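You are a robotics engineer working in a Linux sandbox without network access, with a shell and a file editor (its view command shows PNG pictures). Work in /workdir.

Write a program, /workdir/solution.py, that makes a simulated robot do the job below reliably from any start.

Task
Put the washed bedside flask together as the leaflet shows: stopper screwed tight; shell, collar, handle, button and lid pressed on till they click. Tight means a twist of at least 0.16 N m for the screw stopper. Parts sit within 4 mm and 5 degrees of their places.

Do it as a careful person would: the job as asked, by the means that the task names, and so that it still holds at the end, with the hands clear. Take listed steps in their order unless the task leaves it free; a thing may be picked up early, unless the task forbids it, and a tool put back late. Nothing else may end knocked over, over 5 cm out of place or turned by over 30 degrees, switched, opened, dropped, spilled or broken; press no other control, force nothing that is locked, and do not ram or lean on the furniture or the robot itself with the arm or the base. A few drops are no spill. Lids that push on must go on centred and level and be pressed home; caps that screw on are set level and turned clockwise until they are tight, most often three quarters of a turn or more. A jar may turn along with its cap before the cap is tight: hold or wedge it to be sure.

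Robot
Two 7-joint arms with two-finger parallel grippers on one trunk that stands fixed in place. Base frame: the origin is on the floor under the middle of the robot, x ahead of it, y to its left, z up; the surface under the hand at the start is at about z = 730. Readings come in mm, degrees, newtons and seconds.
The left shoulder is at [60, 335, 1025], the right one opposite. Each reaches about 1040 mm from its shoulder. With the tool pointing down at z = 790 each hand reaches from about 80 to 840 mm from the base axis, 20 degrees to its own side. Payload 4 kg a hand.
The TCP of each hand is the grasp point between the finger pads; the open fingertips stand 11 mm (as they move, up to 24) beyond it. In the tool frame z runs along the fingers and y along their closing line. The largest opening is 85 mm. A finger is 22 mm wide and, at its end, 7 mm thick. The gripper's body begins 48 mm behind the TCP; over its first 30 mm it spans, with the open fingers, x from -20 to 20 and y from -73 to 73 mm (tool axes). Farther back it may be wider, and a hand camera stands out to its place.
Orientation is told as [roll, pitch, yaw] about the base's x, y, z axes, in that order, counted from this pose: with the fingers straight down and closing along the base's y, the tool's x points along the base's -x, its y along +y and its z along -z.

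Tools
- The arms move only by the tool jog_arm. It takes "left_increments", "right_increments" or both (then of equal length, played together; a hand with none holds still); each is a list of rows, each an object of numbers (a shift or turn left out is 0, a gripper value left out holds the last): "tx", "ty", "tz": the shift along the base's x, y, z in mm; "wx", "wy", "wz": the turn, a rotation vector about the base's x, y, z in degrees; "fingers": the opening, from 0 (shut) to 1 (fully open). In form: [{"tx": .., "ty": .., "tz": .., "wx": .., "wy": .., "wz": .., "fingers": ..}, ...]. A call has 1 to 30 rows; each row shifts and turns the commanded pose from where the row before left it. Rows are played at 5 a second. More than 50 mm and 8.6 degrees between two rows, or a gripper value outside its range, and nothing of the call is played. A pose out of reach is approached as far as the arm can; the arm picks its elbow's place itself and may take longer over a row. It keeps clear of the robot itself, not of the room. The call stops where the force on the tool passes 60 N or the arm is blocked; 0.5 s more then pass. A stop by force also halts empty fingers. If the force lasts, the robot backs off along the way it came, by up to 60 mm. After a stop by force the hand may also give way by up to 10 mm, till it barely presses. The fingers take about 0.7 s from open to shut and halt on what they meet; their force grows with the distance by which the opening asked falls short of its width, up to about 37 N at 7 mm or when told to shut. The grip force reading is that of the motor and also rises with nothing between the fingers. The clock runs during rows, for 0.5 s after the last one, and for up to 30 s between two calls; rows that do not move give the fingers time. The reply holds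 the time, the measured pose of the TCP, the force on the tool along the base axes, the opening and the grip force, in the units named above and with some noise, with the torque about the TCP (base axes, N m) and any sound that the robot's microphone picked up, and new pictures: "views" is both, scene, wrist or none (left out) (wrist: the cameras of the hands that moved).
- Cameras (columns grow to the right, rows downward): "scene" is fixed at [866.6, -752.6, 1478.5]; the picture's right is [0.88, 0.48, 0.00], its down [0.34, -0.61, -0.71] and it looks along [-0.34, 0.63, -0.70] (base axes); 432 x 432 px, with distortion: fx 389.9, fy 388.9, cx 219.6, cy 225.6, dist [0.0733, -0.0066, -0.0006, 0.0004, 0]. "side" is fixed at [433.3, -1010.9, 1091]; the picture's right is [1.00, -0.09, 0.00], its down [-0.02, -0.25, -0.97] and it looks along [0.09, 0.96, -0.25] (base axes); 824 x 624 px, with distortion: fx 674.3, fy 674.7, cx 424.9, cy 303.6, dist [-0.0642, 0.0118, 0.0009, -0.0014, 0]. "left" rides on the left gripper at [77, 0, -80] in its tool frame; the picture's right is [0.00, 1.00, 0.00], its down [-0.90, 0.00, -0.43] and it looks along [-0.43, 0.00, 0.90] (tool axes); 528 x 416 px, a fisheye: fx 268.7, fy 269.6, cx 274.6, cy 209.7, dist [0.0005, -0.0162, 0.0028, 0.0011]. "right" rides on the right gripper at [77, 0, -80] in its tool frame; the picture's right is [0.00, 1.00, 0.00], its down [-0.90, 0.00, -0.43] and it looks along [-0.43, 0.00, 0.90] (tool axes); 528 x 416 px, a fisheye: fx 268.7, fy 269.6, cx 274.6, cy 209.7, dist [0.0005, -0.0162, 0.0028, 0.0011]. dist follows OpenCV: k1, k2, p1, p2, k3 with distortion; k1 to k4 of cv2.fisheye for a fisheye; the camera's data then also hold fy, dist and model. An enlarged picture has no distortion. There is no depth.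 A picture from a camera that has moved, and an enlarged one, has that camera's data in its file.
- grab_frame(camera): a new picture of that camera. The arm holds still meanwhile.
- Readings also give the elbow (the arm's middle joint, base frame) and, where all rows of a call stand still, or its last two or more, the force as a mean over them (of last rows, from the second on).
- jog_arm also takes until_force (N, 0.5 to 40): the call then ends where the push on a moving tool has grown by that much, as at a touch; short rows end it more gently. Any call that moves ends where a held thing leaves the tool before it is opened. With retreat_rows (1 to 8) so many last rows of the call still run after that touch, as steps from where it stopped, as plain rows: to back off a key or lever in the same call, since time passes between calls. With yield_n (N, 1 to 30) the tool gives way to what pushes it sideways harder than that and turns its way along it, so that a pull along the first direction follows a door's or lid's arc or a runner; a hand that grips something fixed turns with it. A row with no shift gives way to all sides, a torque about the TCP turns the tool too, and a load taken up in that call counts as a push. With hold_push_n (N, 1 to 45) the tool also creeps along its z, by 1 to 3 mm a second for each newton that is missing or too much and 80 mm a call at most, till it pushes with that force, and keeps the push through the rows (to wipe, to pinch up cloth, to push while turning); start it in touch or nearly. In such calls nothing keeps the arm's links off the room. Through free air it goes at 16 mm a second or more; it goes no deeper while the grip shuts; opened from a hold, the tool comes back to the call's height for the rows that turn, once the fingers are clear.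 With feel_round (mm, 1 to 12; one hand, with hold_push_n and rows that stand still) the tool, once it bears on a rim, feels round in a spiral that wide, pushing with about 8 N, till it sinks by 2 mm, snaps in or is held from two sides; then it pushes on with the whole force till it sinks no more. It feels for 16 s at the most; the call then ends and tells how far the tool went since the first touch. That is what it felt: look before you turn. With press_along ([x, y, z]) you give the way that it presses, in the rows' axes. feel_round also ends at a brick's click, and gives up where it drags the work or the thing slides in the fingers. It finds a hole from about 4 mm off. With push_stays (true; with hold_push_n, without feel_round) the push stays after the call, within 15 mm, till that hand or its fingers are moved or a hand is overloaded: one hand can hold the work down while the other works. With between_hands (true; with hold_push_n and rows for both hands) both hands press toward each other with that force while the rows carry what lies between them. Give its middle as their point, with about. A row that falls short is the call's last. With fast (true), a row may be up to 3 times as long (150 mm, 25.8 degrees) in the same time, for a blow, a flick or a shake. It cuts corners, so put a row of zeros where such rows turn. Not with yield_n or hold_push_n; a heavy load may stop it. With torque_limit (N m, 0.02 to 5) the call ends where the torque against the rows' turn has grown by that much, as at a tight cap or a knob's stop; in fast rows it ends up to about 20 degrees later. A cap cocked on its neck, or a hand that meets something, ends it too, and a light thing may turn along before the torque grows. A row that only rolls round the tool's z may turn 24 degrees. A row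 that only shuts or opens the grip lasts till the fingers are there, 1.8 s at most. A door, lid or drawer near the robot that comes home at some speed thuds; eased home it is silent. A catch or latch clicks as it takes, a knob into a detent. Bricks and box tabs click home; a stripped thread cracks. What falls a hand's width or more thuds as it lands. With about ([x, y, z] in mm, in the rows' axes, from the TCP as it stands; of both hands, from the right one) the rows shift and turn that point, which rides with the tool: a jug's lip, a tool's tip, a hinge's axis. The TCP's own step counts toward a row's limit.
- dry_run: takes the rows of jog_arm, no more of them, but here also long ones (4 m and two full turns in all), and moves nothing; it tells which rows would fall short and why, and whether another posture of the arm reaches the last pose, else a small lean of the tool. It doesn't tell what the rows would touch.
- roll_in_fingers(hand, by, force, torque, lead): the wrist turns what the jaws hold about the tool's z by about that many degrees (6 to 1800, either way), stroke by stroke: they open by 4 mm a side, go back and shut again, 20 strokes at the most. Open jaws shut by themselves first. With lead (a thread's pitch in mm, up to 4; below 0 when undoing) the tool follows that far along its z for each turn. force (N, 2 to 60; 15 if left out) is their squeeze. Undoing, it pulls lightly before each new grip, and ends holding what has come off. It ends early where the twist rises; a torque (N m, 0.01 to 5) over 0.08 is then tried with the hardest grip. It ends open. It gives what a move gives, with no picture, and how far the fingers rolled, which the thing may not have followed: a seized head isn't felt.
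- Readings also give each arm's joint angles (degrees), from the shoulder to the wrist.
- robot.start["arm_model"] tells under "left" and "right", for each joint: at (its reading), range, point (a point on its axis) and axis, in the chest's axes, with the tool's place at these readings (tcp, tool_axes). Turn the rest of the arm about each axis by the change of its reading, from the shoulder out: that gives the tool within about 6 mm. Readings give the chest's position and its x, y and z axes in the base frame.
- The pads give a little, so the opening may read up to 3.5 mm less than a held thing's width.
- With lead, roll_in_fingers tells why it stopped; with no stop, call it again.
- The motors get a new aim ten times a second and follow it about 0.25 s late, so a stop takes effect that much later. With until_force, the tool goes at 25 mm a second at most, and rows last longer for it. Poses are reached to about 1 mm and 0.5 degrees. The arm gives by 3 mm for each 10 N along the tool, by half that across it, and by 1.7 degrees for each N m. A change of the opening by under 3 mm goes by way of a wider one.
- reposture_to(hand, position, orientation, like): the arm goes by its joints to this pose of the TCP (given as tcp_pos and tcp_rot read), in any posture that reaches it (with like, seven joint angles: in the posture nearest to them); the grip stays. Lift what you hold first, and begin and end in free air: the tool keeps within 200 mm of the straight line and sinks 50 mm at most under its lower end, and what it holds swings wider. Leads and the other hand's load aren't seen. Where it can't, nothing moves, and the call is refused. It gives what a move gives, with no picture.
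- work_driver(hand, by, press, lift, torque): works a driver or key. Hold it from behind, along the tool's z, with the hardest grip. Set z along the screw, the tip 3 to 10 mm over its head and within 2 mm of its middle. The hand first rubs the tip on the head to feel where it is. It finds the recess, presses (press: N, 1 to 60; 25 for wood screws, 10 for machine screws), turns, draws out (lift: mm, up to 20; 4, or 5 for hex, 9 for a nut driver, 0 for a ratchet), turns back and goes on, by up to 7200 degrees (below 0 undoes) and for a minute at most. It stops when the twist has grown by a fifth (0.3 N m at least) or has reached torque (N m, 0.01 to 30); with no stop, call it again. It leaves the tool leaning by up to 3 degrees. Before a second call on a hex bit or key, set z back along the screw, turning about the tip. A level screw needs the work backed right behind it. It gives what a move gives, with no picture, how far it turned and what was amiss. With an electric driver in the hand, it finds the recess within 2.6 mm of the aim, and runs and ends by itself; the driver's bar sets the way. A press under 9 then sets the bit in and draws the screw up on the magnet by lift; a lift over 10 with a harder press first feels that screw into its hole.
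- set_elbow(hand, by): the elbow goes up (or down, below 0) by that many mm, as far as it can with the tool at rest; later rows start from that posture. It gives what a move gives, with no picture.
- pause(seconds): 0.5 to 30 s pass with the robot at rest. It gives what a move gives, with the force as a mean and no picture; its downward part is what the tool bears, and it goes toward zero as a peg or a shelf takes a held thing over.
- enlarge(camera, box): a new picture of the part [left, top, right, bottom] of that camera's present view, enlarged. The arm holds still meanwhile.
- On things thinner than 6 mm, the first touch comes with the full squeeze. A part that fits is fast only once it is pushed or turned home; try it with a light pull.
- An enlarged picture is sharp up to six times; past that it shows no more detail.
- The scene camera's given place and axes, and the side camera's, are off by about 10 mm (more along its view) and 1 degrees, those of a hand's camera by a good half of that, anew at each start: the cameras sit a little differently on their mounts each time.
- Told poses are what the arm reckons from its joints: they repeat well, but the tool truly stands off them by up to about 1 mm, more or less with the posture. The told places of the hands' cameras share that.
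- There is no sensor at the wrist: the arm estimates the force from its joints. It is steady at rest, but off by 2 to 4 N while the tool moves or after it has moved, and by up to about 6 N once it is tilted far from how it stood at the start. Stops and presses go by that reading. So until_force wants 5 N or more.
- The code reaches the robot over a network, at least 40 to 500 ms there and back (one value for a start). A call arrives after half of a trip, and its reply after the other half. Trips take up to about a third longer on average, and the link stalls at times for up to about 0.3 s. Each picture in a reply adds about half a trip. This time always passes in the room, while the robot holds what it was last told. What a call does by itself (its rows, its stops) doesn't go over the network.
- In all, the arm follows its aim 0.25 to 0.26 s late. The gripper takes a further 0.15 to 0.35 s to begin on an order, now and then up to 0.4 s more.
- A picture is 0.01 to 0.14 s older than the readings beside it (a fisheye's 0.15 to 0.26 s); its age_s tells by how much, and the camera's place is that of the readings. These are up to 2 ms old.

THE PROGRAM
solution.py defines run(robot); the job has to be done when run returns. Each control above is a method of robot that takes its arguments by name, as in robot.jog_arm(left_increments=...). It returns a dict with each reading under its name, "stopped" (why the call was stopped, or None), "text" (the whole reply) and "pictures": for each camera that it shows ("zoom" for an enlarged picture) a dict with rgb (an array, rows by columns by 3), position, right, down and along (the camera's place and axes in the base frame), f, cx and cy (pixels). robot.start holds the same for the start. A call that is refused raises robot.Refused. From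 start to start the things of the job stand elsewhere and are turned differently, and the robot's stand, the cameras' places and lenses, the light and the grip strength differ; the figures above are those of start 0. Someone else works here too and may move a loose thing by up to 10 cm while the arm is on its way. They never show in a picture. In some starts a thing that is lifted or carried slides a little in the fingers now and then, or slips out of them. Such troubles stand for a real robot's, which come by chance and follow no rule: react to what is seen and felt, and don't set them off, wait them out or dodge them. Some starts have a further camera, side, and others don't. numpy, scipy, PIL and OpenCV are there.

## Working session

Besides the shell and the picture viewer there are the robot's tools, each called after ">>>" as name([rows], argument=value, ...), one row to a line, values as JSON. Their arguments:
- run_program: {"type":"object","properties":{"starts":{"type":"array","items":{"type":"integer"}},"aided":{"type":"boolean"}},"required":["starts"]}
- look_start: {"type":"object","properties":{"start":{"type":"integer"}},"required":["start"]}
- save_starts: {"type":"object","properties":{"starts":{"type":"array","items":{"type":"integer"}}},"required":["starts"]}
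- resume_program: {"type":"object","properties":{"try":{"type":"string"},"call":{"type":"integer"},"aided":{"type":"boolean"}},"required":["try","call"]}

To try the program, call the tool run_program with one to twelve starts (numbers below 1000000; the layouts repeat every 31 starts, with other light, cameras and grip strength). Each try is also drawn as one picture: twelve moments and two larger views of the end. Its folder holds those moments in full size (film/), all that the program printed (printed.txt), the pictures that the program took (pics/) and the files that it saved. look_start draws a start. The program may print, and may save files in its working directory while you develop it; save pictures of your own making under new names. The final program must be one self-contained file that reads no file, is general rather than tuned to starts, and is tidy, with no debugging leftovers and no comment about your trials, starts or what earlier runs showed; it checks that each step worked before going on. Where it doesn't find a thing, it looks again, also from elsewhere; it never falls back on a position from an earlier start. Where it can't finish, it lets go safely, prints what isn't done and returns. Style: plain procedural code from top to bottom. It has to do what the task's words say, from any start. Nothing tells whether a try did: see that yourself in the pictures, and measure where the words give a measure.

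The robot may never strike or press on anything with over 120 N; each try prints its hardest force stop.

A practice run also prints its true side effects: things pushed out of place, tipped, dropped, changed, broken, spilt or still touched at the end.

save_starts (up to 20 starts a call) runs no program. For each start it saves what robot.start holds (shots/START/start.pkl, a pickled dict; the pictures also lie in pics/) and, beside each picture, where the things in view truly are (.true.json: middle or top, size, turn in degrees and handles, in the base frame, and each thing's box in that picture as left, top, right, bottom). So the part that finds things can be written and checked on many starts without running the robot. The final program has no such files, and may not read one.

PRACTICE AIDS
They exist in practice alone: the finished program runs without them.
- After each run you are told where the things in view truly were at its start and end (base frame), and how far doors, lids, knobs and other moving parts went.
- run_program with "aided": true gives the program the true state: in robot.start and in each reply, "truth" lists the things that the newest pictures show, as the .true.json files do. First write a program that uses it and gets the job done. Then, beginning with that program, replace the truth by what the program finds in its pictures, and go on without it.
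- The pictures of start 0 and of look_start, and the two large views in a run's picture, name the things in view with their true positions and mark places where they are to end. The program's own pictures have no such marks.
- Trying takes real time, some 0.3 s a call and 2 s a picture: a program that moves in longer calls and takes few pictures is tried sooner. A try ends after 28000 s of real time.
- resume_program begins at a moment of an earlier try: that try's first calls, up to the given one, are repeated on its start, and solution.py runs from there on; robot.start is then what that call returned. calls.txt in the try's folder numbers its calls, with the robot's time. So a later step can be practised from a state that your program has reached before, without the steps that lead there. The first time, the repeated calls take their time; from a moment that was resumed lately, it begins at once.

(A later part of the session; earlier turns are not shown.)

```bash
cd /workdir; D=$(ls -d runs/* | tail -1); echo $D; head -22 $D/printed.txt | grep -E "touch|click|press|T button|target"
```

```text
runs/012_start29
   target stopper [385.33   5.89 939.27] [ 0.  0. 80.] 0.16
touch 284.8 [366.6, 22.0, 1052.3] [1.6, 0.8, -179.2] F [0.6, -0.6, 0.6] Tz -0.02 op 22.1 24.4
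  click 283.6 [366.7, 21.9, 1051.1] [1.6, 0.9, -179.2] F [-0.5, -1.4, 0.3] Tz -0.01 op 22.1 24.7
  click 283.7 [366.6, 21.8, 1051.2] [1.6, 0.8, -179.2] F [-0.2, -1.3, 0.3] Tz -0.01 op 22.1 24.5
  click 282.6 [366.6, 21.9, 1050.1] [1.6, 0.9, -179.2] F [0.0, -1.0, 0.2] Tz -0.06 op 22.1 24.8
  click 281.8 [366.5, 21.7, 1049.3] [1.6, 0.9, -179.2] F [0.0, -0.5, -0.3] Tz -0.02 op 22.1 24.8
  click 281.8 [366.4, 21.8, 1049.3] [1.6, 0.8, -179.2] F [0.2, -0.4, 0.1] Tz -0.01 op 22.1 24.8
  click 280.9 [366.4, 22.0, 1048.4] [1.6, 0.8, -179.2] F [0.2, -0.5, 0.5] Tz 0.06 op 22.1 24.5
  click 279.7 [366.8, 21.8, 1047.2] [1.6, 0.9, -179.2] F [-0.1, -0.6, 0.5] Tz 0.11 op 22.1 24.9
  click 279.7 [366.7, 21.9, 1047.2] [1.6, 0.8, -179.2] F [0.0, -0.7, 0.8] Tz 0.12 op 22.1 25.0
  click 278.8 [366.7, 22.0, 1046.3] [1.6, 0.8, -179.2] F [-0.3, -1.3, 0.7] Tz 0.12 op 22.1 24.3
  click 277.7 [366.7, 21.9, 1045.2] [1.6, 0.8, -179.2] F [0.0, -1.4, 0.5] Tz 0.07 op 22.1 24.9
  click 276.7 [366.6, 21.7, 1044.2] [1.6, 0.9, -179.2] F [0.4, -1.0, 0.2] Tz 0.05 op 22.1 24.2
  click 276.6 [366.6, 21.8, 1044.1] [1.6, 0.8, -179.2] F [0.1, -0.9, 0.5] Tz 0.05 op 22.1 24.9
  click 275.4 [366.8, 21.8, 1042.9] [1.6, 0.9, -179.2] F [0.5, -1.0, 0.5] Tz 0.03 op 22.1 25.1
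```

```bash
cd /workdir && ls && ls src dev runs && wc -l src/*.py dev/*.py
```

```text
dev
mk.sh
pics
runs
shots
solution.py
src
start0
v
dev:
base.py
e1.py
e2.py
e3.py
e4.py
e5.py
e6.py
e7.py
m0.pkl
m0.py
m1.pkl
m1.py
m2.py
mont.py
t1.py
t2.py
x.py

runs:
003_start0
004_start0
005_start29
006_start29
007_start29
008_start29
009_start29
010_start29
011_start29
012_start29

src:
a_head.py
b_shapes.py
c_geom.py
d_vision.py
   12 src/a_head.py
   35 src/b_shapes.py
   99 src/c_geom.py
  168 src/d_vision.py
   50 dev/base.py
   23 dev/e1.py
   26 dev/e2.py
   11 dev/e3.py
   19 dev/e4.py
   12 dev/e5.py
   17 dev/e6.py
   17 dev/e7.py
   53 dev/m0.py
   66 dev/m1.py
   18 dev/m2.py
   13 dev/mont.py
   21 dev/t1.py
    8 dev/t2.py
   73 dev/x.py
  741 total
```

```bash
cd /workdir && cat src/a_head.py src/b_shapes.py src/c_geom.py src/d_vision.py
```

```text
"""Puts the bedside flask together with two arms and their hand cameras.

Lengths are in mm and angles in degrees. Poses are 4 x 4 matrices in the base frame. A part's own
frame lies in the middle of its underside, with z up.
"""
import itertools

import cv2
import numpy as np
from scipy import ndimage
from scipy.spatial.transform import Rotation

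# Outlines of the round parts: (radius, height, 1 where that corner shows as an edge).
PROFILES = {
    "foot": [(0, 0, 0), (38.8, 0, 1), (38.9, 12, 1), (32.5, 12, 0), (33.2, 19, 0), (31, 23, 1),
             (23.3, 23, 1), (21.6, 21, 0), (21.6, 11.5, 1), (0, 11.5, 0)],
    "cushion": [(7, 0, 0), (19.5, 0, 0), (20.9, 2, 1), (20.6, 23.5, 1), (9.9, 24, 1), (7, 19, 0), (7, 0, 0)],
    "shell": [(35, 0, 0), (35.8, 0, 1), (35.8, 150, 1), (34.8, 150, 1), (35, 0, 0)],
    "liner": [(0, 0, 0), (25, 0, 0), (31.7, 10.5, 1), (31.8, 113, 0), (26, 120.5, 1), (18.3, 120.5, 0),
              (18.3, 162.6, 1), (16, 162.6, 1), (16, 120, 0), (0, 10, 0)],
    "spacer": [(20, 0, 0), (32, 0, 0), (32.7, 1.2, 1), (32.7, 6.1, 1), (25.7, 6.1, 1), (25.7, 18.6, 0),
               (25.1, 19.5, 1), (19.9, 19.5, 1), (20, 0, 0)],
    "seal": [(19.5, 0, 0), (22.8, 0, 1), (22.8, 13, 0), (21.8, 14.5, 1), (15.7, 14.5, 1), (15.7, 11, 0),
             (19.5, 0, 0)],
    "collar": [(37, 0, 0), (38.8, 0, 1), (39.2, 24, 0), (28.5, 44, 0), (28.8, 63.6, 1), (24.9, 63.6, 1),
               (23.5, 62, 0), (23.5, 55.6, 0), (16.4, 55.6, 1), (15.3, 48, 0), (37, 20, 0), (37, 0, 0)],
    "strainer": [(0, 0, 0), (13, 0, 0), (14.6, 2.3, 1), (14.6, 50, 0), (18.8, 50, 1), (18.8, 66, 0),
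                 (17.6, 67.6, 1), (12.8, 67.6, 1), (12.8, 2, 0), (0, 2, 0)],
    "stopper": [(20, 0, 0), (22, 0, 0), (22.9, 1.4, 1), (22.9, 32, 0), (21.8, 34, 1), (9, 34, 1),
                (7.5, 22, 0), (0, 22, 0)],
    "button": [(0, 0, 0), (6.3, 0, 0), (7.1, 1, 1), (7.1, 9.6, 0), (10.8, 9.6, 1), (10.8, 20, 0),
               (9.1, 22, 1), (0, 22, 0)],
    "lid": [(25, 0, 0), (28.9, 0, 1), (29, 44.7, 1), (27, 47, 1), (18.4, 47, 1), (16, 47, 1), (0, 47, 0)],
}
# Square features: lowest and highest x, y, z.
BOXES = {
    "handle": [(-20.8, -8.8, 107, 25.1, 8.8, 115.6), (14.6, -8.7, 9, 24.9, 8.7, 107),
               (-24.3, -8.8, 1.5, 25.1, 8.8, 9), (-20.6, -6, 89, -12.6, 6, 107)],
    "collar": [(38.8, -9.4, 8.8, 53.8, 9.4, 29.8)],
}
# Further edges, each also mirrored in y: the collar's spout and the mouth of its socket.
LINES = {
    "collar": [(-27, 10.7, 63.6, -46, 5.6, 63.6), (-28, 8, 63.6, -45.5, 3.2, 63.6),
               (40.6, 7.8, 29.8, 52.1, 7.8, 29.8), (40.6, 0, 29.8, 40.6, 7.8, 29.8),
               (52.1, 0, 29.8, 52.1, 7.8, 29.8)],
}


# ---------------------------------------------------------------- geometry

def frame(position=(0, 0, 0), turn=(0, 0, 0)):
    """The pose with this position and rotation vector."""
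    pose = np.eye(4)
    pose[:3, :3] = cv2.Rodrigues(np.radians(np.array(turn, float)))[0]
    pose[:3, 3] = position
    return pose


def apply(pose, points):
    return np.asarray(points, float) @ pose[:3, :3].T + pose[:3, 3]


def inverse(pose):
    return np.linalg.inv(pose)


def turn_of(rotation):
    return Rotation.from_matrix(rotation[:3, :3]).as_rotvec(degrees=True)


def unit(vectors):
    return vectors / (np.linalg.norm(vectors, axis=-1, keepdims=True) + 1e-12)


def heading(vector):
    return np.degrees(np.arctan2(vector[1], vector[0]))


def wrap(angle):
    return (angle + 180) % 360 - 180


def line_points(a, b, spacing):
    """Points along a line, with their direction."""
    count = max(2, int(np.linalg.norm(b - a) / spacing))
    points = a + (np.arange(count)[:, None] + 0.5) / count * (b - a)
    return np.hstack([points, np.tile(unit(b - a), (count, 1))])


def box_corners(box):
    return np.array(list(itertools.product(*zip(box[:3], box[3:]))), float)


def box_lines(box, spacing):
    corners = box_corners(box)
    return np.vstack([line_points(corners[i], corners[i | bit], spacing)
                      for i in range(8) for bit in (1, 2, 4) if not i & bit])


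def hidden(name, points, eye):
    """Tells which points the part hides from the eye, all in the part's frame."""
    ray = unit(eye - points)
    blocked = np.zeros(len(points), bool)
    profile = PROFILES.get(name, [])
    for (r0, z0, _), (r1, z1, _) in zip(profile, profile[1:]):
        if abs(z1 - z0) < 1e-6:
            t = (z0 - points[:, 2]) / (ray[:, 2] + 1e-9)
            r = np.hypot(*(points + t[:, None] * ray).T[:2])
            blocked |= (t > 1.2) & ((r - r0) * (r - r1) < 0)
            continue
        slope = (r1 - r0) / (z1 - z0)
        radius = r0 + slope * (points[:, 2] - z0)
        a = (ray[:, :2] ** 2).sum(1) - (slope * ray[:, 2]) ** 2 + 1e-12
        b = (ray[:, :2] * points[:, :2]).sum(1) - radius * slope * ray[:, 2]
        root = b * b - a * ((points[:, :2] ** 2).sum(1) - radius ** 2)
        for sign in (-1, 1):
            t = (-b + sign * np.sqrt(np.abs(root))) / a
            z = points[:, 2] + t * ray[:, 2]
            blocked |= (root > 0) & (t > 1.2) & ((z - z0) * (z - z1) < 0)
    for box in BOXES.get(name, []):
        t = (np.reshape(box, (2, 1, 3)) - points) / (ray + 1e-9)
        blocked |= t.max(0).min(1) > np.maximum(t.min(0).max(1), 0) + 0.3
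    return blocked


def outline(name, eye, spacing=2.0):
    """Rows of point and direction on the edges that the eye sees, in the part's frame."""
    rows = [box_lines(box, spacing) for box in BOXES.get(name, [])]
    for line, side in itertools.product(LINES.get(name, []), (-1, 1)):
        rows.append(line_points(*np.reshape(line, (2, 3)) * [1.0, side, 1.0], spacing))
    profile = PROFILES.get(name, [])
    for r, z, sharp in profile:
        if sharp:
            angle = np.linspace(0, 2 * np.pi, int(2 * np.pi * r / spacing), endpoint=False)
            c, s = np.cos(angle), np.sin(angle)
            rows.append(np.column_stack([r * c, r * s, z + 0 * c, -s, c, 0 * c]))
    for (r0, z0, _), (r1, z1, _) in zip(profile, profile[1:]):
        if z1 - z0 > 3:
            cosine = (r0 + (r1 - r0) * (eye[2] - z0) / (z1 - z0)) / (np.hypot(*eye[:2]) + 1e-9)
            for sign in (-1, 1) if abs(cosine) < 1 else ():
                angle = np.arctan2(eye[1], eye[0]) + sign * np.arccos(cosine)
                c, s = np.cos(angle), np.sin(angle)
                rows.append(line_points(np.array([r0 * c, r0 * s, z0]), np.array([r1 * c, r1 * s, z1]), spacing))
    rows = np.vstack(rows)
    return rows[~hidden(name, rows[:, :3], eye)]


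# ---------------------------------------------------------------- pictures

def camera_pose(view):
    return view["told"] @ state["mount"][view["hand"]]


def project(view, points, camera=None):
    """Pixels of base-frame points."""
    local = apply(inverse(camera_pose(view) if camera is None else camera), points)
    lens = view["lens"]
    if lens.get("model") == "fisheye":
        off_axis = np.hypot(local[..., 0], local[..., 1]) + 1e-9
        angle = np.arctan2(off_axis, local[..., 2])
        scale = angle * np.polyval([*lens["dist"][::-1], 1], np.minimum(angle, 1.3) ** 2) / off_axis
    else:
        scale = 1 / np.maximum(local[..., 2], 1.0)
    return np.stack([lens["cx"] + lens["f"] * scale * local[..., 0],
                     lens["cy"] + lens.get("fy", lens["f"]) * scale * local[..., 1]], -1)


def sample(image, pixels):
    """Values of the image at a list or a grid of pixels; zero outside."""
    grid = np.ascontiguousarray(pixels if pixels.ndim == 3 else pixels[None], np.float32)
    values = cv2.remap(image, grid, None, cv2.INTER_LINEAR)
    return values if pixels.ndim == 3 else values[0]


def finger_reach(opening):
    """How far the fingertips stand beyond the TCP."""
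    return np.sqrt(57.15 ** 2 - (opening / 2 - 5.5) ** 2) - 32.6


def finger_boxes(opening):
    """Pads, links and palm in the tool's frame."""
    tip, half = finger_reach(opening), opening / 2
    one_side = [(-11, half, tip - 38, 11, half + 8, tip), (-11, half + 7, tip - 38, 11, half + 14, tip - 7),
                (-20, half - 3, tip - 54, 20, half + 32, tip - 37), (-20, half / 2, -50, 20, half + 34, tip - 50),
                (-20, 0, -95, 20, 64 + 0.14 * opening, -46)]
    return one_side + [(x0, -y1, z0, x1, -y0, z1) for x0, y0, z0, x1, y1, z1 in one_side]


def make_view(hand, picture, tool, opening, margin=1.5):
    """A picture with its camera and a mask of the pixels that the hand leaves free."""
    told = frame(picture["position"])
    told[:3, :3] = Rotation.from_matrix(np.column_stack([picture[k] for k in ("right", "down", "along")])).as_matrix()
    rgb = np.asarray(picture["rgb"], np.float32)
    view = {"hand": hand, "told": told, "tool": tool, "lens": picture, "log": np.log(rgb + 20), "fields": {}}
    free = np.zeros(rgb.shape[:2], np.float32)
    free[4:-4, 4:-4] = 1
    if picture.get("model") == "fisheye":
        rows, columns = np.indices(free.shape)
        free[np.hypot(columns - picture["cx"], rows - picture["cy"]) > picture["f"]] = 0
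    for box in finger_boxes(opening):
        edges = box_lines(np.add(box, [-margin] * 3 + [margin] * 3), 2)[:, :3]
        pixels = np.clip(project(view, apply(tool, edges)), -9000, 9000).astype(np.int32)
        cv2.fillConvexPoly(free, cv2.convexHull(pixels), 0)
    view["free"] = free
    return view


def edge_field(image, blur, free):
    """Edge directions at twice their angle, near length 1 on an edge and near 0 on plain ground."""
    smooth = cv2.GaussianBlur(image, (0, 0), blur)
    gx, gy = cv2.Sobel(smooth, -1, 1, 0), cv2.Sobel(smooth, -1, 0, 1)
    ones = np.ones((1, 3), np.float32)
    a, b = cv2.transform(gx * gx - gy * gy, ones), cv2.transform(2 * gx * gy, ones)
    size = cv2.magnitude(a, b)
    floor = 6 * np.median(size[::4, ::4][free[::4, ::4] > 0.9]) + 1e-4
    weight = free / (size + floor + 0.7 * cv2.GaussianBlur(size, (0, 0), 2 * blur))
    return cv2.merge([a * weight, b * weight])


def view_field(view, blur):
    blur = 2 ** (round(2 * np.log2(np.clip(blur, 0.8, 8))) / 2)
    if blur not in view["fields"]:
        view["fields"][blur] = edge_field(view["log"], blur, view["free"])
    return view["fields"][blur]


def pixels_per_mm(view, point):
    return view["lens"]["f"] / np.linalg.norm(point - view["told"][:3, 3])


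def seen_edges(view, name, pose, others=()):
    """Points of the part's edges that show in the view, with their pixels and normals in it."""
    eye = camera_pose(view)[:3, 3]
    rows = outline(name, apply(inverse(pose), eye))
    points = apply(pose, rows[:, :3])
    pixels = project(view, points)
    along = project(view, apply(pose, rows[:, :3] + 0.1 * rows[:, 3:])) - pixels
    keep = sample(view["free"], pixels) > 0.9
    keep &= np.linalg.norm(along, axis=1) > 0.025 * pixels_per_mm(view, pose[:3, 3])
    for other, place in others:
        keep &= ~hidden(other, apply(inverse(place), points), apply(inverse(place), eye))
    return points[keep], pixels[keep], unit(along[keep]) @ [[0, 1], [-1, 0]]


def doubled(normals):
    return np.column_stack([normals[:, 0] ** 2 - normals[:, 1] ** 2, 2 * normals[:, 0] * normals[:, 1]])


def find_edges(view, pixels, normals, reach):
    """Offsets along the normals to the likeliest edge within about reach pixels, and their weights."""
    steps = np.arange(-np.ceil(2 * reach) - 3, np.ceil(2 * reach) + 3.1, 0.5)
    line = pixels[:, None] + steps[:, None] * normals[:, None]
    across = normals[:, None] @ [[0, 1], [-1, 0]]
    values = sum(sample(view["log"], line + k * across) for k in (-2, -1, 0, 1, 2))
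    slope = np.linalg.norm(ndimage.gaussian_filter1d(values, 1.6, axis=1, order=1), axis=2)
    agree = (sample(view_field(view, 1.0), line) * doubled(normals)[:, None]).sum(2)[:, 1:-1].clip(0)
    before, middle, after = slope[:, :-2], slope[:, 1:-1], slope[:, 2:]
    merit = (middle > before) * (middle >= after) * agree * middle ** 0.3 * np.exp(-0.5 * (steps[1:-1] / reach) ** 2)
    best = np.arange(len(pixels)), merit.argmax(1)
    fine = 0.25 * (after - before)[best] / np.maximum((2 * middle - before - after)[best], 1e-9)
    return steps[1:-1][best[1]] + fine.clip(-0.5, 0.5), agree[best] * (merit[best] > 0)


def slide_search(views, name, pose, shifts, step, others=()):
    """How well the part's edges match the views for each shift of its pose."""
    total, count = np.zeros(len(shifts)), 20
    for view in views:
        points, pixels, normals = seen_edges(view, name, pose, others)
        if len(points):
            jacobian = np.stack([project(view, points + axis) - pixels for axis in np.eye(3)], 1)
            field = view_field(view, 0.6 * step * pixels_per_mm(view, points.mean(0)))
            total += np.einsum("psk,pk->s", sample(field, pixels[:, None] + shifts @ jacobian), doubled(normals))
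            count += len(points)
    return total / count


def moved(pose, twist, centre):
    """The pose shifted by twist[:3] and turned about the centre by twist[3:]."""
    return frame(centre + twist[:3], twist[3:]) @ frame(-centre) @ pose


def solve_robustly(jacobian, offsets, weights, spread, prior):
    step = np.zeros(jacobian.shape[1])
    for _ in range(4):
        weight = weights / (1 + ((offsets - jacobian @ step) / spread) ** 2) ** 2
        step = np.linalg.solve(jacobian.T @ (jacobian * weight[:, None]) + np.diag(prior),
                               jacobian.T @ (weight * offsets))
    return step


def refine(views, name, pose, freedoms, centre=None, others=(), reaches=(1.5, 1.0, 0.6, 0.4, 0.4)):
    """Fits the pose to the edges along the given twists; also gives the share of edges found."""
    freedoms, share = np.array(freedoms, float), 0.0
    centre = pose[:3, 3].copy() if centre is None else centre
    for reach in reaches:
        rows = []
        for view in views:
            points, pixels, normals = seen_edges(view, name, pose, others)
            if len(points) < 8:
                continue
            scale = pixels_per_mm(view, points.mean(0))
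            window = max(reach * scale, 1.0)
            offsets, weights = find_edges(view, pixels, normals, window)
            columns = [10 * ((project(view, apply(moved(np.eye(4), 0.1 * twist, centre), points)) - pixels)
                             * normals).sum(1) for twist in freedoms]
            rows.append(np.column_stack([*np.divide(columns, window), offsets / window, weights]))
        if not rows:
            return pose, 0.0
        rows = np.vstack(rows)
        step = solve_robustly(rows[:, :-2], rows[:, -2], rows[:, -1], 1.2, np.full(len(freedoms), 0.1))
        pose = moved(pose, step @ freedoms, centre)
        share = np.sum((np.abs(rows[:, -2] - rows[:, :-2] @ step) < 0.9) & (rows[:, -1] > 0.25)) / (len(rows) + 10)
    return pose, share
```

```bash
cd /workdir && cat dev/base.py dev/x.py; for i in 3 4 5 6 7; do echo "#### e$i"; cat dev/e$i.py; done; cat mk.sh; cat dev/m1.py
```

```text
import numpy as np, pickle, cv2
from scipy.spatial.transform import Rotation as Rot
DOWN=np.diag([-1.,1.,-1.])
S={}
LOG=[]
def take(r):
    if 'left_tcp_pos' in r: S['r']=r
    return r
def pose(h):
    r=S['r']
    return np.array(r[h+'_tcp_pos'],float), Rot.from_euler('xyz',r[h+'_tcp_rot'],degrees=True).as_matrix()@DOWN
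def ori(yaw,tilt=0):
    return Rot.from_euler('yz',[-tilt,yaw],degrees=True).as_matrix()@DOWN
def row(t=(0,0,0),w=(0,0,0),f=None):
    d=dict(zip(('tx','ty','tz','wx','wy','wz'),map(float,[*t,*w])))
    if f is not None: d['fingers']=float(np.clip(f/85,0,1))
    return d
def jog(h,rows,**k):
    for i in range(0,len(rows),30):
        r=take(S['robot'].jog_arm(**{h+'_increments':rows[i:i+30]},**k))
        if r['stopped']: print('STOP',r['stopped'][:70]); break
    return r
def rows_to(h,p,R=None,step=45,f=None):
    p0,R0=pose(h)
    d=np.array(p,float)-p0
    w=Rot.from_matrix(R@R0.T).as_rotvec(degrees=True) if R is not None else np.zeros(3)
    n=int(max(1,np.ceil(np.linalg.norm(d)/step),np.ceil(np.linalg.norm(w)/8)))
    return [row(d/n,w/n,f) for _ in range(n)]
def go(h,p,R=None,step=45,f=None,**k):
    return jog(h,rows_to(h,p,R,step,f),**k)
def grip(h,f): return jog(h,[row(f=f)])
def snap(cam,box=None,tag=''):
    r=S['robot'].enlarge(camera=cam,box=box) if box else S['robot'].grab_frame(camera=cam)
    pic=r['pictures']['zoom' if box else cam]
    LOG.append(dict(tag=tag,cam=cam,pic=pic,truth=r.get('truth'),r={k:v for k,v in S['r'].items() if k not in('pictures',)}))
    return r
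def save():
    pickle.dump(LOG,open('log.pkl','wb'))
def truth(r=None):
    return {t['name'].split()[-1]:t for t in (r or S['r']).get('truth',[])}
def brief(h,tag=''):
    r=S['r']; print(tag,'t',r['t'],r[h+'_tcp_pos'],r[h+'_tcp_rot'],'F',r[h+'_contact_force'],'T',r[h+'_ft_torque'],'op',r[h+'_opening'],r[h+'_grip_force'],'|',r['stopped'],'|',[l for l in r['text'].split('\n') if not l.startswith(('left_','right_','chest','t:'))])
def side_box(P,half,cam='side'):
    c=S['robot'].start['pictures'][cam]
    d=np.array(P)-c['position']; z=d@c['along']
    u=c['cx']+c['f']*(d@c['right'])/z; v=c['cy']+c['f']*(d@c['down'])/z; s=c['f']*half/z
    H,W=c['rgb'].shape[:2]
    return [int(max(0,u-s)),int(max(0,v-s)),int(min(W,u+s)),int(min(H,v+s))]
def init(robot):
    S['robot']=robot; take(robot.start)
np.set_printoptions(precision=2,suppress=True,linewidth=170)
state={'mount':{'right':frame([5.11,-2.05,-10],[-.54,.51,-.19]),'left':frame([1.55,7.02,3.18],[.23,-.19,-.08])}}
E=np.eye(6)
XY={'foot':(383.7,3.2),'cushion':(426.5,254),'liner':(386.3,-183.5),'spacer':(456.2,170.3),'seal':(545.8,198.3),'strainer':(351.85,-89.15),'shell':(555.8,106.9),'collar':(570.9,-257.85),'stopper':(625.8,-153.1),'button':(375.3,196.4),'lid':(326.7,-334.85),'handle':(502.2,-67.1)}
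H={n:max(p[1] for p in v) for n,v in PROFILES.items()}; H['handle']=117
def tool(h):
    p,R=pose(h); T=frame(p); T[:3,:3]=R; return T
def still(h,n=2): return jog(h,[row()]*n)
def fine(h,p,R=None):
    jog(h,rows_to(h,p,R)+[row()]*2)
    for i in range(2):
        if np.linalg.norm(pose(h)[0]-p)>.25: jog(h,rows_to(h,p,R)+[row()]*2)
def b2(h,tag=''):
    r=S['r']; print(tag,r[h+'_tcp_pos'],r[h+'_tcp_rot'],'F',r[h+'_contact_force'],'Tz',r[h+'_ft_torque'][2],'op',r[h+'_opening'],r[h+'_grip_force'],*[l for l in r['text'].split('\n') if not l.startswith(('left','right','chest','t:','stopped'))])
def grid(r,s):
    g=np.arange(-r,r+.01,s); return np.array([(a,b,0) for a in g for b in g])
def look(h,n,T,tag):
    c=S['robot'].start['pictures'].get(h) or LENS; Tt=tool(h)
    M=frame([77,0,-80]); M[:3,:3]=np.array([[0,1,0],[-.9033,0,-.429],[-.429,0,.9033]]).T
    v={'told':Tt@M,'hand':h,'lens':c}
    uv=project(v,apply(T,outline(n,apply(inverse(T),camera_pose(v)[:3,3]))[:,:3]))
    m=(uv.min(0)+uv.max(0))/2; s=max(44,(uv.max(0)-uv.min(0)).max()/2+15)
    r=snap(h,[int(max(0,m[0]-s)),int(max(0,m[1]-s)),int(min(528,m[0]+s)),int(min(416,m[1]+s))],tag+' '+n)
    LOG[-1]['T']=T
    return make_view(h,r['pictures']['zoom'],Tt,S['r'][h+'_opening'])
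def measure(h,n,T,tag,fr=(0,1),others=()):
    v=look(h,n,T,tag); g=grid(4,1); T=frame(g[slide_search([v],n,T,g,1,others).argmax()])@T
    T,q=refine([v],n,T,E[list(fr)],others=others); print('  ',tag,n,T[:3,3],turn_of(T),round(q,2)); return T
def turn_to(h,yaw):
    cur=S.setdefault('yaw'+h,None)
    c=heading(-pose(h)[1][:,0]); c=(c+10)%360-10 if h=='left' else -((10-c)%360-10)
    yaw=yaw%360 if h=='left' else -(-yaw%360)
    n=int(abs(yaw-c)/20)+1; jog(h,[row(w=-pose(h)[1][:,2]*(yaw-c)/n)]*n)
def up(h,z=1100):
    p=pose(h)[0]; go(h,[p[0],p[1],z])
def pick(h,n,w,depth,yaw,sq=7,off=0,pyaw=0):
    o='left' if h=='right' else 'right'
    go(o,[300,420 if o=='left' else -420,1100])
    up(h); turn_to(h,yaw); R=ori(yaw); T=frame([*XY[n],730],[0,0,pyaw])
    p=apply(T,[off,0,H[n]-depth+finger_reach(w)])
    go(h,[p[0],p[1],1100],R,f=min(85,w+16)); fine(h,p+[0,0,40],R); fine(h,p,R)
    grip(h,w-sq); still(h); b2(h,'gripped')
    T=measure(h,n,T,'grip',(0,1,5) if n in BOXES else (0,1)); G=inverse(tool(h))@T; print('   in hand',G[:3,3])
    go(h,p+[0,0,20],R,step=10); up(h,1130 if n in('liner','shell') else 1100)
    return G
def place(h,n,G,axis,zb,pyaw=None,hover=30,force=6,target=None):
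    if pyaw is not None:
        Tt=frame([0,0,0],[0,0,pyaw])@inverse(G); turn_to(h,heading(-Tt[:,0]))
    else: pyaw=heading((tool(h)@G)[:,0])
    at=lambda xy,z:frame([*xy,z],[0,0,pyaw])@inverse(G)
    Tt=at(axis,zb+hover); R=Tt[:3,:3]
    p=Tt[:3,3]-R[:,0]*(45 if n in('shell','liner','collar') else 30); go(h,[p[0],p[1],pose(h)[0][2]],R); fine(h,p+[0,0,25],R)
    T=tool(h)@G; print('   held expected',T[:3,3],turn_of(T)); measure(h,n,T,'held',(0,1,2,3,4))
    if target: axis=measure(h,target[0],frame([*axis,target[1]],[0,0,S.get('cyaw',0)]),'target',(0,1,2),others=[(n,T)])[:2,3]
    fine(h,at(axis,zb+hover)[:3,3],R); b2(h,'hover')
    jog(h,[row((0,0,-(hover+4)/30))]*30,until_force=force); b2(h,'touch %.1f'%((tool(h)@G)[2,3]-730))
    return axis
def press(h,G,F=40,step=1):
    for i in range(9):
        jog(h,[row((0,0,-step))]); b2(h,'  press %.1f'%((tool(h)@G)[2,3]-730))
        if abs(S['r'][h+'_contact_force'][2])>F or S['r']['stopped']: break
def release(h,n,w):
    grip(h,min(85,w+14)); up(h,pose(h)[0][2]+70); r=snap(h,None,'after '+n)
    for k,t in truth(r).items():
        if k in (n,'foot','collar') and np.hypot(t['centre'][0]-384,t['centre'][1])<80: print('     T',k,t['centre'],t['yaw'],t['tilt'],t['foot_top_z'])
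    up(h)
LENS=dict(f=268.7,fy=269.6,cx=274.6,cy=209.7,dist=[0.0005,-0.0162,0.0028,0.0011],model='fisheye')
def click(h,G,F=14):
    for i in range(14):
        if 'snap' in S['r']['text'] or 'click' in S['r']['text'] or S['r'][h+'_contact_force'][2]>F: break
        jog(h,[row((0,0,-.7))]); b2(h,'  click %.1f'%((tool(h)@G)[2,3]-730))
def tr(*names):
    T=truth(); return ' '.join(f"{n}:{T[n]['yaw']},{T[n]['foot_top_z'][0]}" for n in names if n in T)
#### e3
def run(robot):
    init(robot); print({k:v for k,v in robot.start['pictures']['left'].items() if k!='rgb'})
    ax=XY['foot']
    try:
        h='left'; G=pick(h,'cushion',42,10,180,4); ax=place(h,'cushion',G,ax,741.5,hover=20,target=('foot',730)); press(h,G,10); release(h,'cushion',42)
        G=pick(h,'shell',72,30,180); ax=place(h,'shell',G,ax,742,hover=30,target=('foot',730)); press(h,G,40); release(h,'shell',72)
        h='right'; G=pick(h,'liner',36.6,28,180); ax=place(h,'liner',G,ax,765,hover=135,target=('shell',742)); press(h,G,10); release(h,'liner',33)
        h='left'; G=pick(h,'spacer',51.5,10,180,4); ax=place(h,'spacer',G,ax,886,hover=50,target=('liner',765.5)); press(h,G,10); release(h,'spacer',52)
        G=pick(h,'seal',45.6,12,180,3); ax=place(h,'seal',G,ax,915,hover=20,target=('liner',765.5)); press(h,G,10); release(h,'seal',46)
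        h='right'; G=pick(h,'collar',57.6,17,96,pyaw=96); ax=place(h,'collar',G,ax,880,pyaw=90,hover=60,target=('seal',917)); press(h,G,40); release(h,'collar',58)
    finally: save()
#### e4
def run(robot):
    init(robot)
    ax=np.array([384.2,1.2]); h='right'
    try:
        G=pick(h,'handle',17.6,9,-90,sq=18,off=-8,pyaw=-89.6)
        turn_to(h,90)
        at=lambda C,x,z:C@frame([62.9+x,0,29.8-107+z])@inverse(G)
        C=frame([*ax,882],[0,0,90]); T=at(C,50,40); go(h,[T[0,3],T[1,3],1100]); fine(h,T[:3,3],T[:3,:3])
        C=measure(h,'collar',C,'target',(0,1,5),others=[('handle',tool(h)@G)])
        T=at(C,50,23); go(h,T[:3,3],T[:3,:3]);T=at(C,0,23); fine(h,T[:3,3],T[:3,:3])
        jog(h,[row((0,0,-1))]*18,until_force=5); b2(h,'touch %.1f'%((tool(h)@G)[2,3]-730)); click(h,G,10); release(h,'handle',18)
        S['cyaw']=90
        G=pick(h,'strainer',37.6,8,180,sq=40); ax=place(h,'strainer',G,ax,887.6,hover=65,target=('collar',882)); release(h,'strainer',38)
        G=pick(h,'stopper',45.8,16,-20,sq=50); ax=place(h,'stopper',G,ax,937.6,hover=28,target=('collar',882))
        print('SCREW from t',S['r']['t'])
        for i in range(11):
            r=jog(h,[row(w=(0,0,-10))]*3,hold_push_n=8,torque_limit=.4); b2(h,'%.1f '%((tool(h)@G)[2,3]-730)+tr('stopper','collar','foot'))
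            if r['stopped']: break
    finally: save()
#### e5
def run(robot):
    init(robot)
    h='right'; G=inverse(tool(h))@frame([384.5,2.9,941.0])
    try:
        grip(h,58); jog(h,[row(w=(0,0,20))]*14); still(h); grip(h,0); still(h,3); b2(h,'regrip'); snap(h)
        y0=truth()['foot']['yaw']
        for i in range(28):
            r=jog(h,[row(w=(0,0,-5))]*2+[row()]*2,hold_push_n=8); b2(h,'%.1f '%((tool(h)@G)[2,3]-730)+tr('stopper','collar','foot'))
            if r['stopped'] or abs(truth()['foot']['yaw']-y0)>12: break
        for F in (14,20):
            r=jog(h,[row()]*3+[row(w=(0,0,-3))]*4+[row()]*2,hold_push_n=F); b2(h,'%.1f '%((tool(h)@G)[2,3]-730)+tr('stopper','collar','foot'))
    finally: save()
#### e6
def run(robot):
    init(robot)
    h='right'; G=inverse(tool(h))@frame([384.5,2.9,941.0])
    try:
        jog(h,[row((0,0,4))]); grip(h,58); jog(h,[row(w=(0,0,20))]*14); fine(h,[384.7,3,980.5]); grip(h,0); b2(h,'regrip'); snap(h); still(h,1)
        C=frame([384.8,3,882],[0,0,truth()['collar']['yaw']]); y=heading(C[:,0]); l='left'
        R=ori(y,-70); p=apply(C,[84,0,36]); print(S['r']['left_joint angles'])
        go(l,p-R[:,2]*130+[150,0,0],ori(y+40,-20),f=30); go(l,p-R[:,2]*90,R); b2(l); fine(l,p,R); b2(l); print(S['r']['left_joint angles'])
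        snap('side')
        r=jog(h,[row((0,0,-4/18),(0,0,-20))]*8); b2(h,tr('stopper','collar','foot'))
        F0=np.array(take(robot.pause(seconds=1))['left_contact_force']); print(F0)
        for i in range(30):
            r=jog(h,[row(w=(0,0,-4))]); ex=[l for l in r['text'].split('\n') if l.startswith(('heard','stop'))]
            r=take(robot.pause(seconds=.6)); F=(np.array(r['left_contact_force'])-F0)@C[:3,:3]
            print(r['right_tcp_rot'][2],[truth()[k]['yaw'] for k in('stopper','collar','handle','foot') if k in truth()],F,r['right_contact_force'],r['right_ft_torque'][2],ex)
            if ex or abs(F[1])>7: break
    finally: save()
#### e7
def run(robot):
    init(robot)
    h='right'; l='left'; ax=np.array([384.7,3])
    try:
        jog(h,[row((0,0,4))]); grip(h,58); jog(h,[row(w=(0,0,20))]*14); fine(h,[384.7,3,980.5]); grip(h,0)
        C=frame([384.8,3,882],[0,0,87]); y=87
        R=ori(y,-70); p=apply(C,[84,0,36])
        go(l,p-R[:,2]*130+[150,0,0],ori(y+40,-20),f=30); go(l,p-R[:,2]*90,R); go(l,p,R)
        r=jog(h,[row((0,0,-4/18),(0,0,-20))]*9+[row(w=(0,0,-4))]*9); b2(h); jog(h,[row(w=(0,0,2))]); grip(h,58); up(h)
        go(l,p-R[:,2]*90,R); go(l,[450,350,1100],ori(180)); S['cyaw']=80
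        h='left'; G=pick(h,'button',21.6,9,180,sq=40); ax=place(h,'button',G,ax,961,hover=20,target=('stopper',938.5),force=5); click(h,G); press(h,G,7); release(h,'button',22)
        h='right'; G=pick(h,'lid',58,25,180,sq=60); ax=place(h,'lid',G,ax,945,hover=45,target=('stopper',938.5),force=5); click(h,G); press(h,G,7); release(h,'lid',58)
        print('T1',S['r']['t'])
        # friction and pop tests
        fine(h,[*ax,985],ori(180)); grip(h,0); F0=np.array(take(robot.pause(seconds=1))['right_contact_force']); jog(h,[row((0,0,2))]*8); b2(h,'lift '+tr('foot','lid')); print(np.array(take(robot.pause(seconds=1))['right_contact_force'])-F0)
        jog(h,[row((0,0,-2))]*8); grip(h,72); up(h); snap('side',[250,150,650,500])
    finally: save()
cat src/a_head.py src/b_shapes.py src/c_geom.py src/d_vision.py dev/base.py dev/x.py dev/$1.py > solution.py; date
import pickle,sys
sys.path.insert(0,'dev')
from mont import mont
for f in ('a_head','b_shapes','c_geom','d_vision'): exec(open(f'src/{f}.py').read())
np.set_printoptions(precision=2,suppress=True,linewidth=170)
M=pickle.load(open('dev/m0.pkl','rb'))
state={'mount':{h:frame(c[:3],c[3:]) for h,c in M['cal'].items()}}
L=pickle.load(open('runs/005_start29/log.pkl','rb'))
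xy=dict(M['xy'],cushion=(427,254),button=(376,196),handle=(503,-68),collar=(571,-256))
P={n:frame([*p,730],[0,0,{'handle':-90,'collar':96}.get(n,0)]) for n,p in xy.items()}
def toolof(e):
    h=e['cam']; T=frame(e['r'][h+'_tcp_pos']); T[:3,:3]=Rotation.from_euler('xyz',e['r'][h+'_tcp_rot'],degrees=True).as_matrix()@np.diag([-1.,1,-1]); return T
V={}
for e in L:
    if e['tag']!='full': V.setdefault(e['tag'],[]).append(make_view(e['cam'],e['pic'],toolof(e),85))
E=np.eye(6)
def grid(r,s):
    g=np.arange(-r,r+.01,s); return np.array([(a,b,0) for a in g for b in g])
def bundle(names,reach,shape=True):
    rows=[];keys={}
    def col(k): return keys.setdefault(k,len(keys))
    for h in('right','left'):
        for i in range(6): col((h,i))
    for n in names:
        for v in V[n]:
            pts,px,nm=seen_edges(v,n,P[n]); sc=pixels_per_mm(v,pts.mean(0))
            off,w=find_edges(v,px,nm,reach*sc)
            J=np.zeros((len(pts),260))
            d=lambda q,c=None:((project(v,q,c)-px)*nm).sum(1)*10
            for i in range(6): J[:,col((v['hand'],i))]=d(pts,camera_pose(v)@frame(.1*E[i,:3],.1*E[i,3:]))
            for i in (0,1,5) if n in BOXES else (0,1): J[:,col((n,i))]=d(apply(moved(np.eye(4),.1*E[i],P[n][:3,3]),pts))
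            loc=apply(inverse(P[n]),pts); r=np.hypot(*loc.T[:2]); rad=unit(loc*[1,1,0])
            if shape:
              dr=d(apply(P[n],loc+.1*rad)); dz=d(pts+[0,0,.1])
              for k,(r0,z0,s) in enumerate(PROFILES.get(n,[])):
                m=(abs(r-r0)<1e-6)&(abs(loc[:,2]-z0)<1e-6)
                if s: J[m,col((n,'r',k))]=dr[m]; J[m,col((n,'z',k))]=dz[m]
              for k,b in enumerate(BOXES.get(n,[])):
                inb=((loc>np.array(b[:3])-1e-6)&(loc<np.array(b[3:])+1e-6)).all(1)
                for j in range(6):
                    m=inb&(abs(loc[:,j%3]-b[j])<1e-6); J[m,col((n,'b',k,j))]=d(apply(P[n],loc+.1*np.eye(3)[j%3]))[m]
            rows.append(np.c_[J/sc,off/sc,w])
    R=np.vstack(rows); pr=np.full(260,.01)
    for k,i in keys.items():
        if k[1] in('r','z','b'): pr[i]=1
    s=solve_robustly(R[:,:-2],R[:,-2],R[:,-1],reach,pr)
    for h in('right','left'): c=s[keys[h,0]:][:6]; state['mount'][h]=state['mount'][h]@frame(c[:3],c[3:])
    for n in names:
        P[n]=moved(P[n],np.array([s[keys[n,i]] if (n,i) in keys else 0 for i in range(6)]),P[n][:3,3].copy())
        if shape:
            if n in PROFILES: PROFILES[n]=[(r+s[keys[n,'r',k]],z+s[keys[n,'z',k]],1) if f else (r,z,0) for k,(r,z,f) in enumerate(PROFILES[n])]
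            if n in BOXES: BOXES[n]=[tuple(b[j]+s[keys[n,'b',k,j]] for j in range(6)) for k,b in enumerate(BOXES[n])]
def draw(v,n,T,gam=.7):
    im=(255*(v['lens']['rgb'][...,::-1]/255.)**gam).astype('u1').copy()
    for p in seen_edges(v,n,T)[1]: cv2.circle(im,(int(p[0]*16),int(p[1]*16)),12,(0,255,0),-1,cv2.LINE_AA,4)
    return im
for n in P:
    g=grid(5,.5); P[n]=frame(g[slide_search(V[n],n,P[n],g,1).argmax()])@P[n]
for r in (1.5,1,1,.7): bundle(list(P),r,False)
for r in (1,1,.7,.5,.5,.4,.3): bundle(list(P),r)
for h,m in state['mount'].items(): print(h,m[:3,3],turn_of(m))
for n in P:
    print(n,P[n][:2,3],round(heading(P[n][:,0]),1),[(round(float(r),2),round(float(z),2)) for r,z,s in PROFILES.get(n,[]) if s],np.array(BOXES.get(n,[])))
    print('    ',*[f'{(T[:2,3]-P[n][:2,3])} {q:.2f}' for T,q in (refine([v],n,P[n],E[:2]) for v in V[n])])
mont([draw(V[n][0],n,P[n]) for n in P],'v/a.png',4,420)
pickle.dump((state,P),open('dev/m1.pkl','wb'))
```

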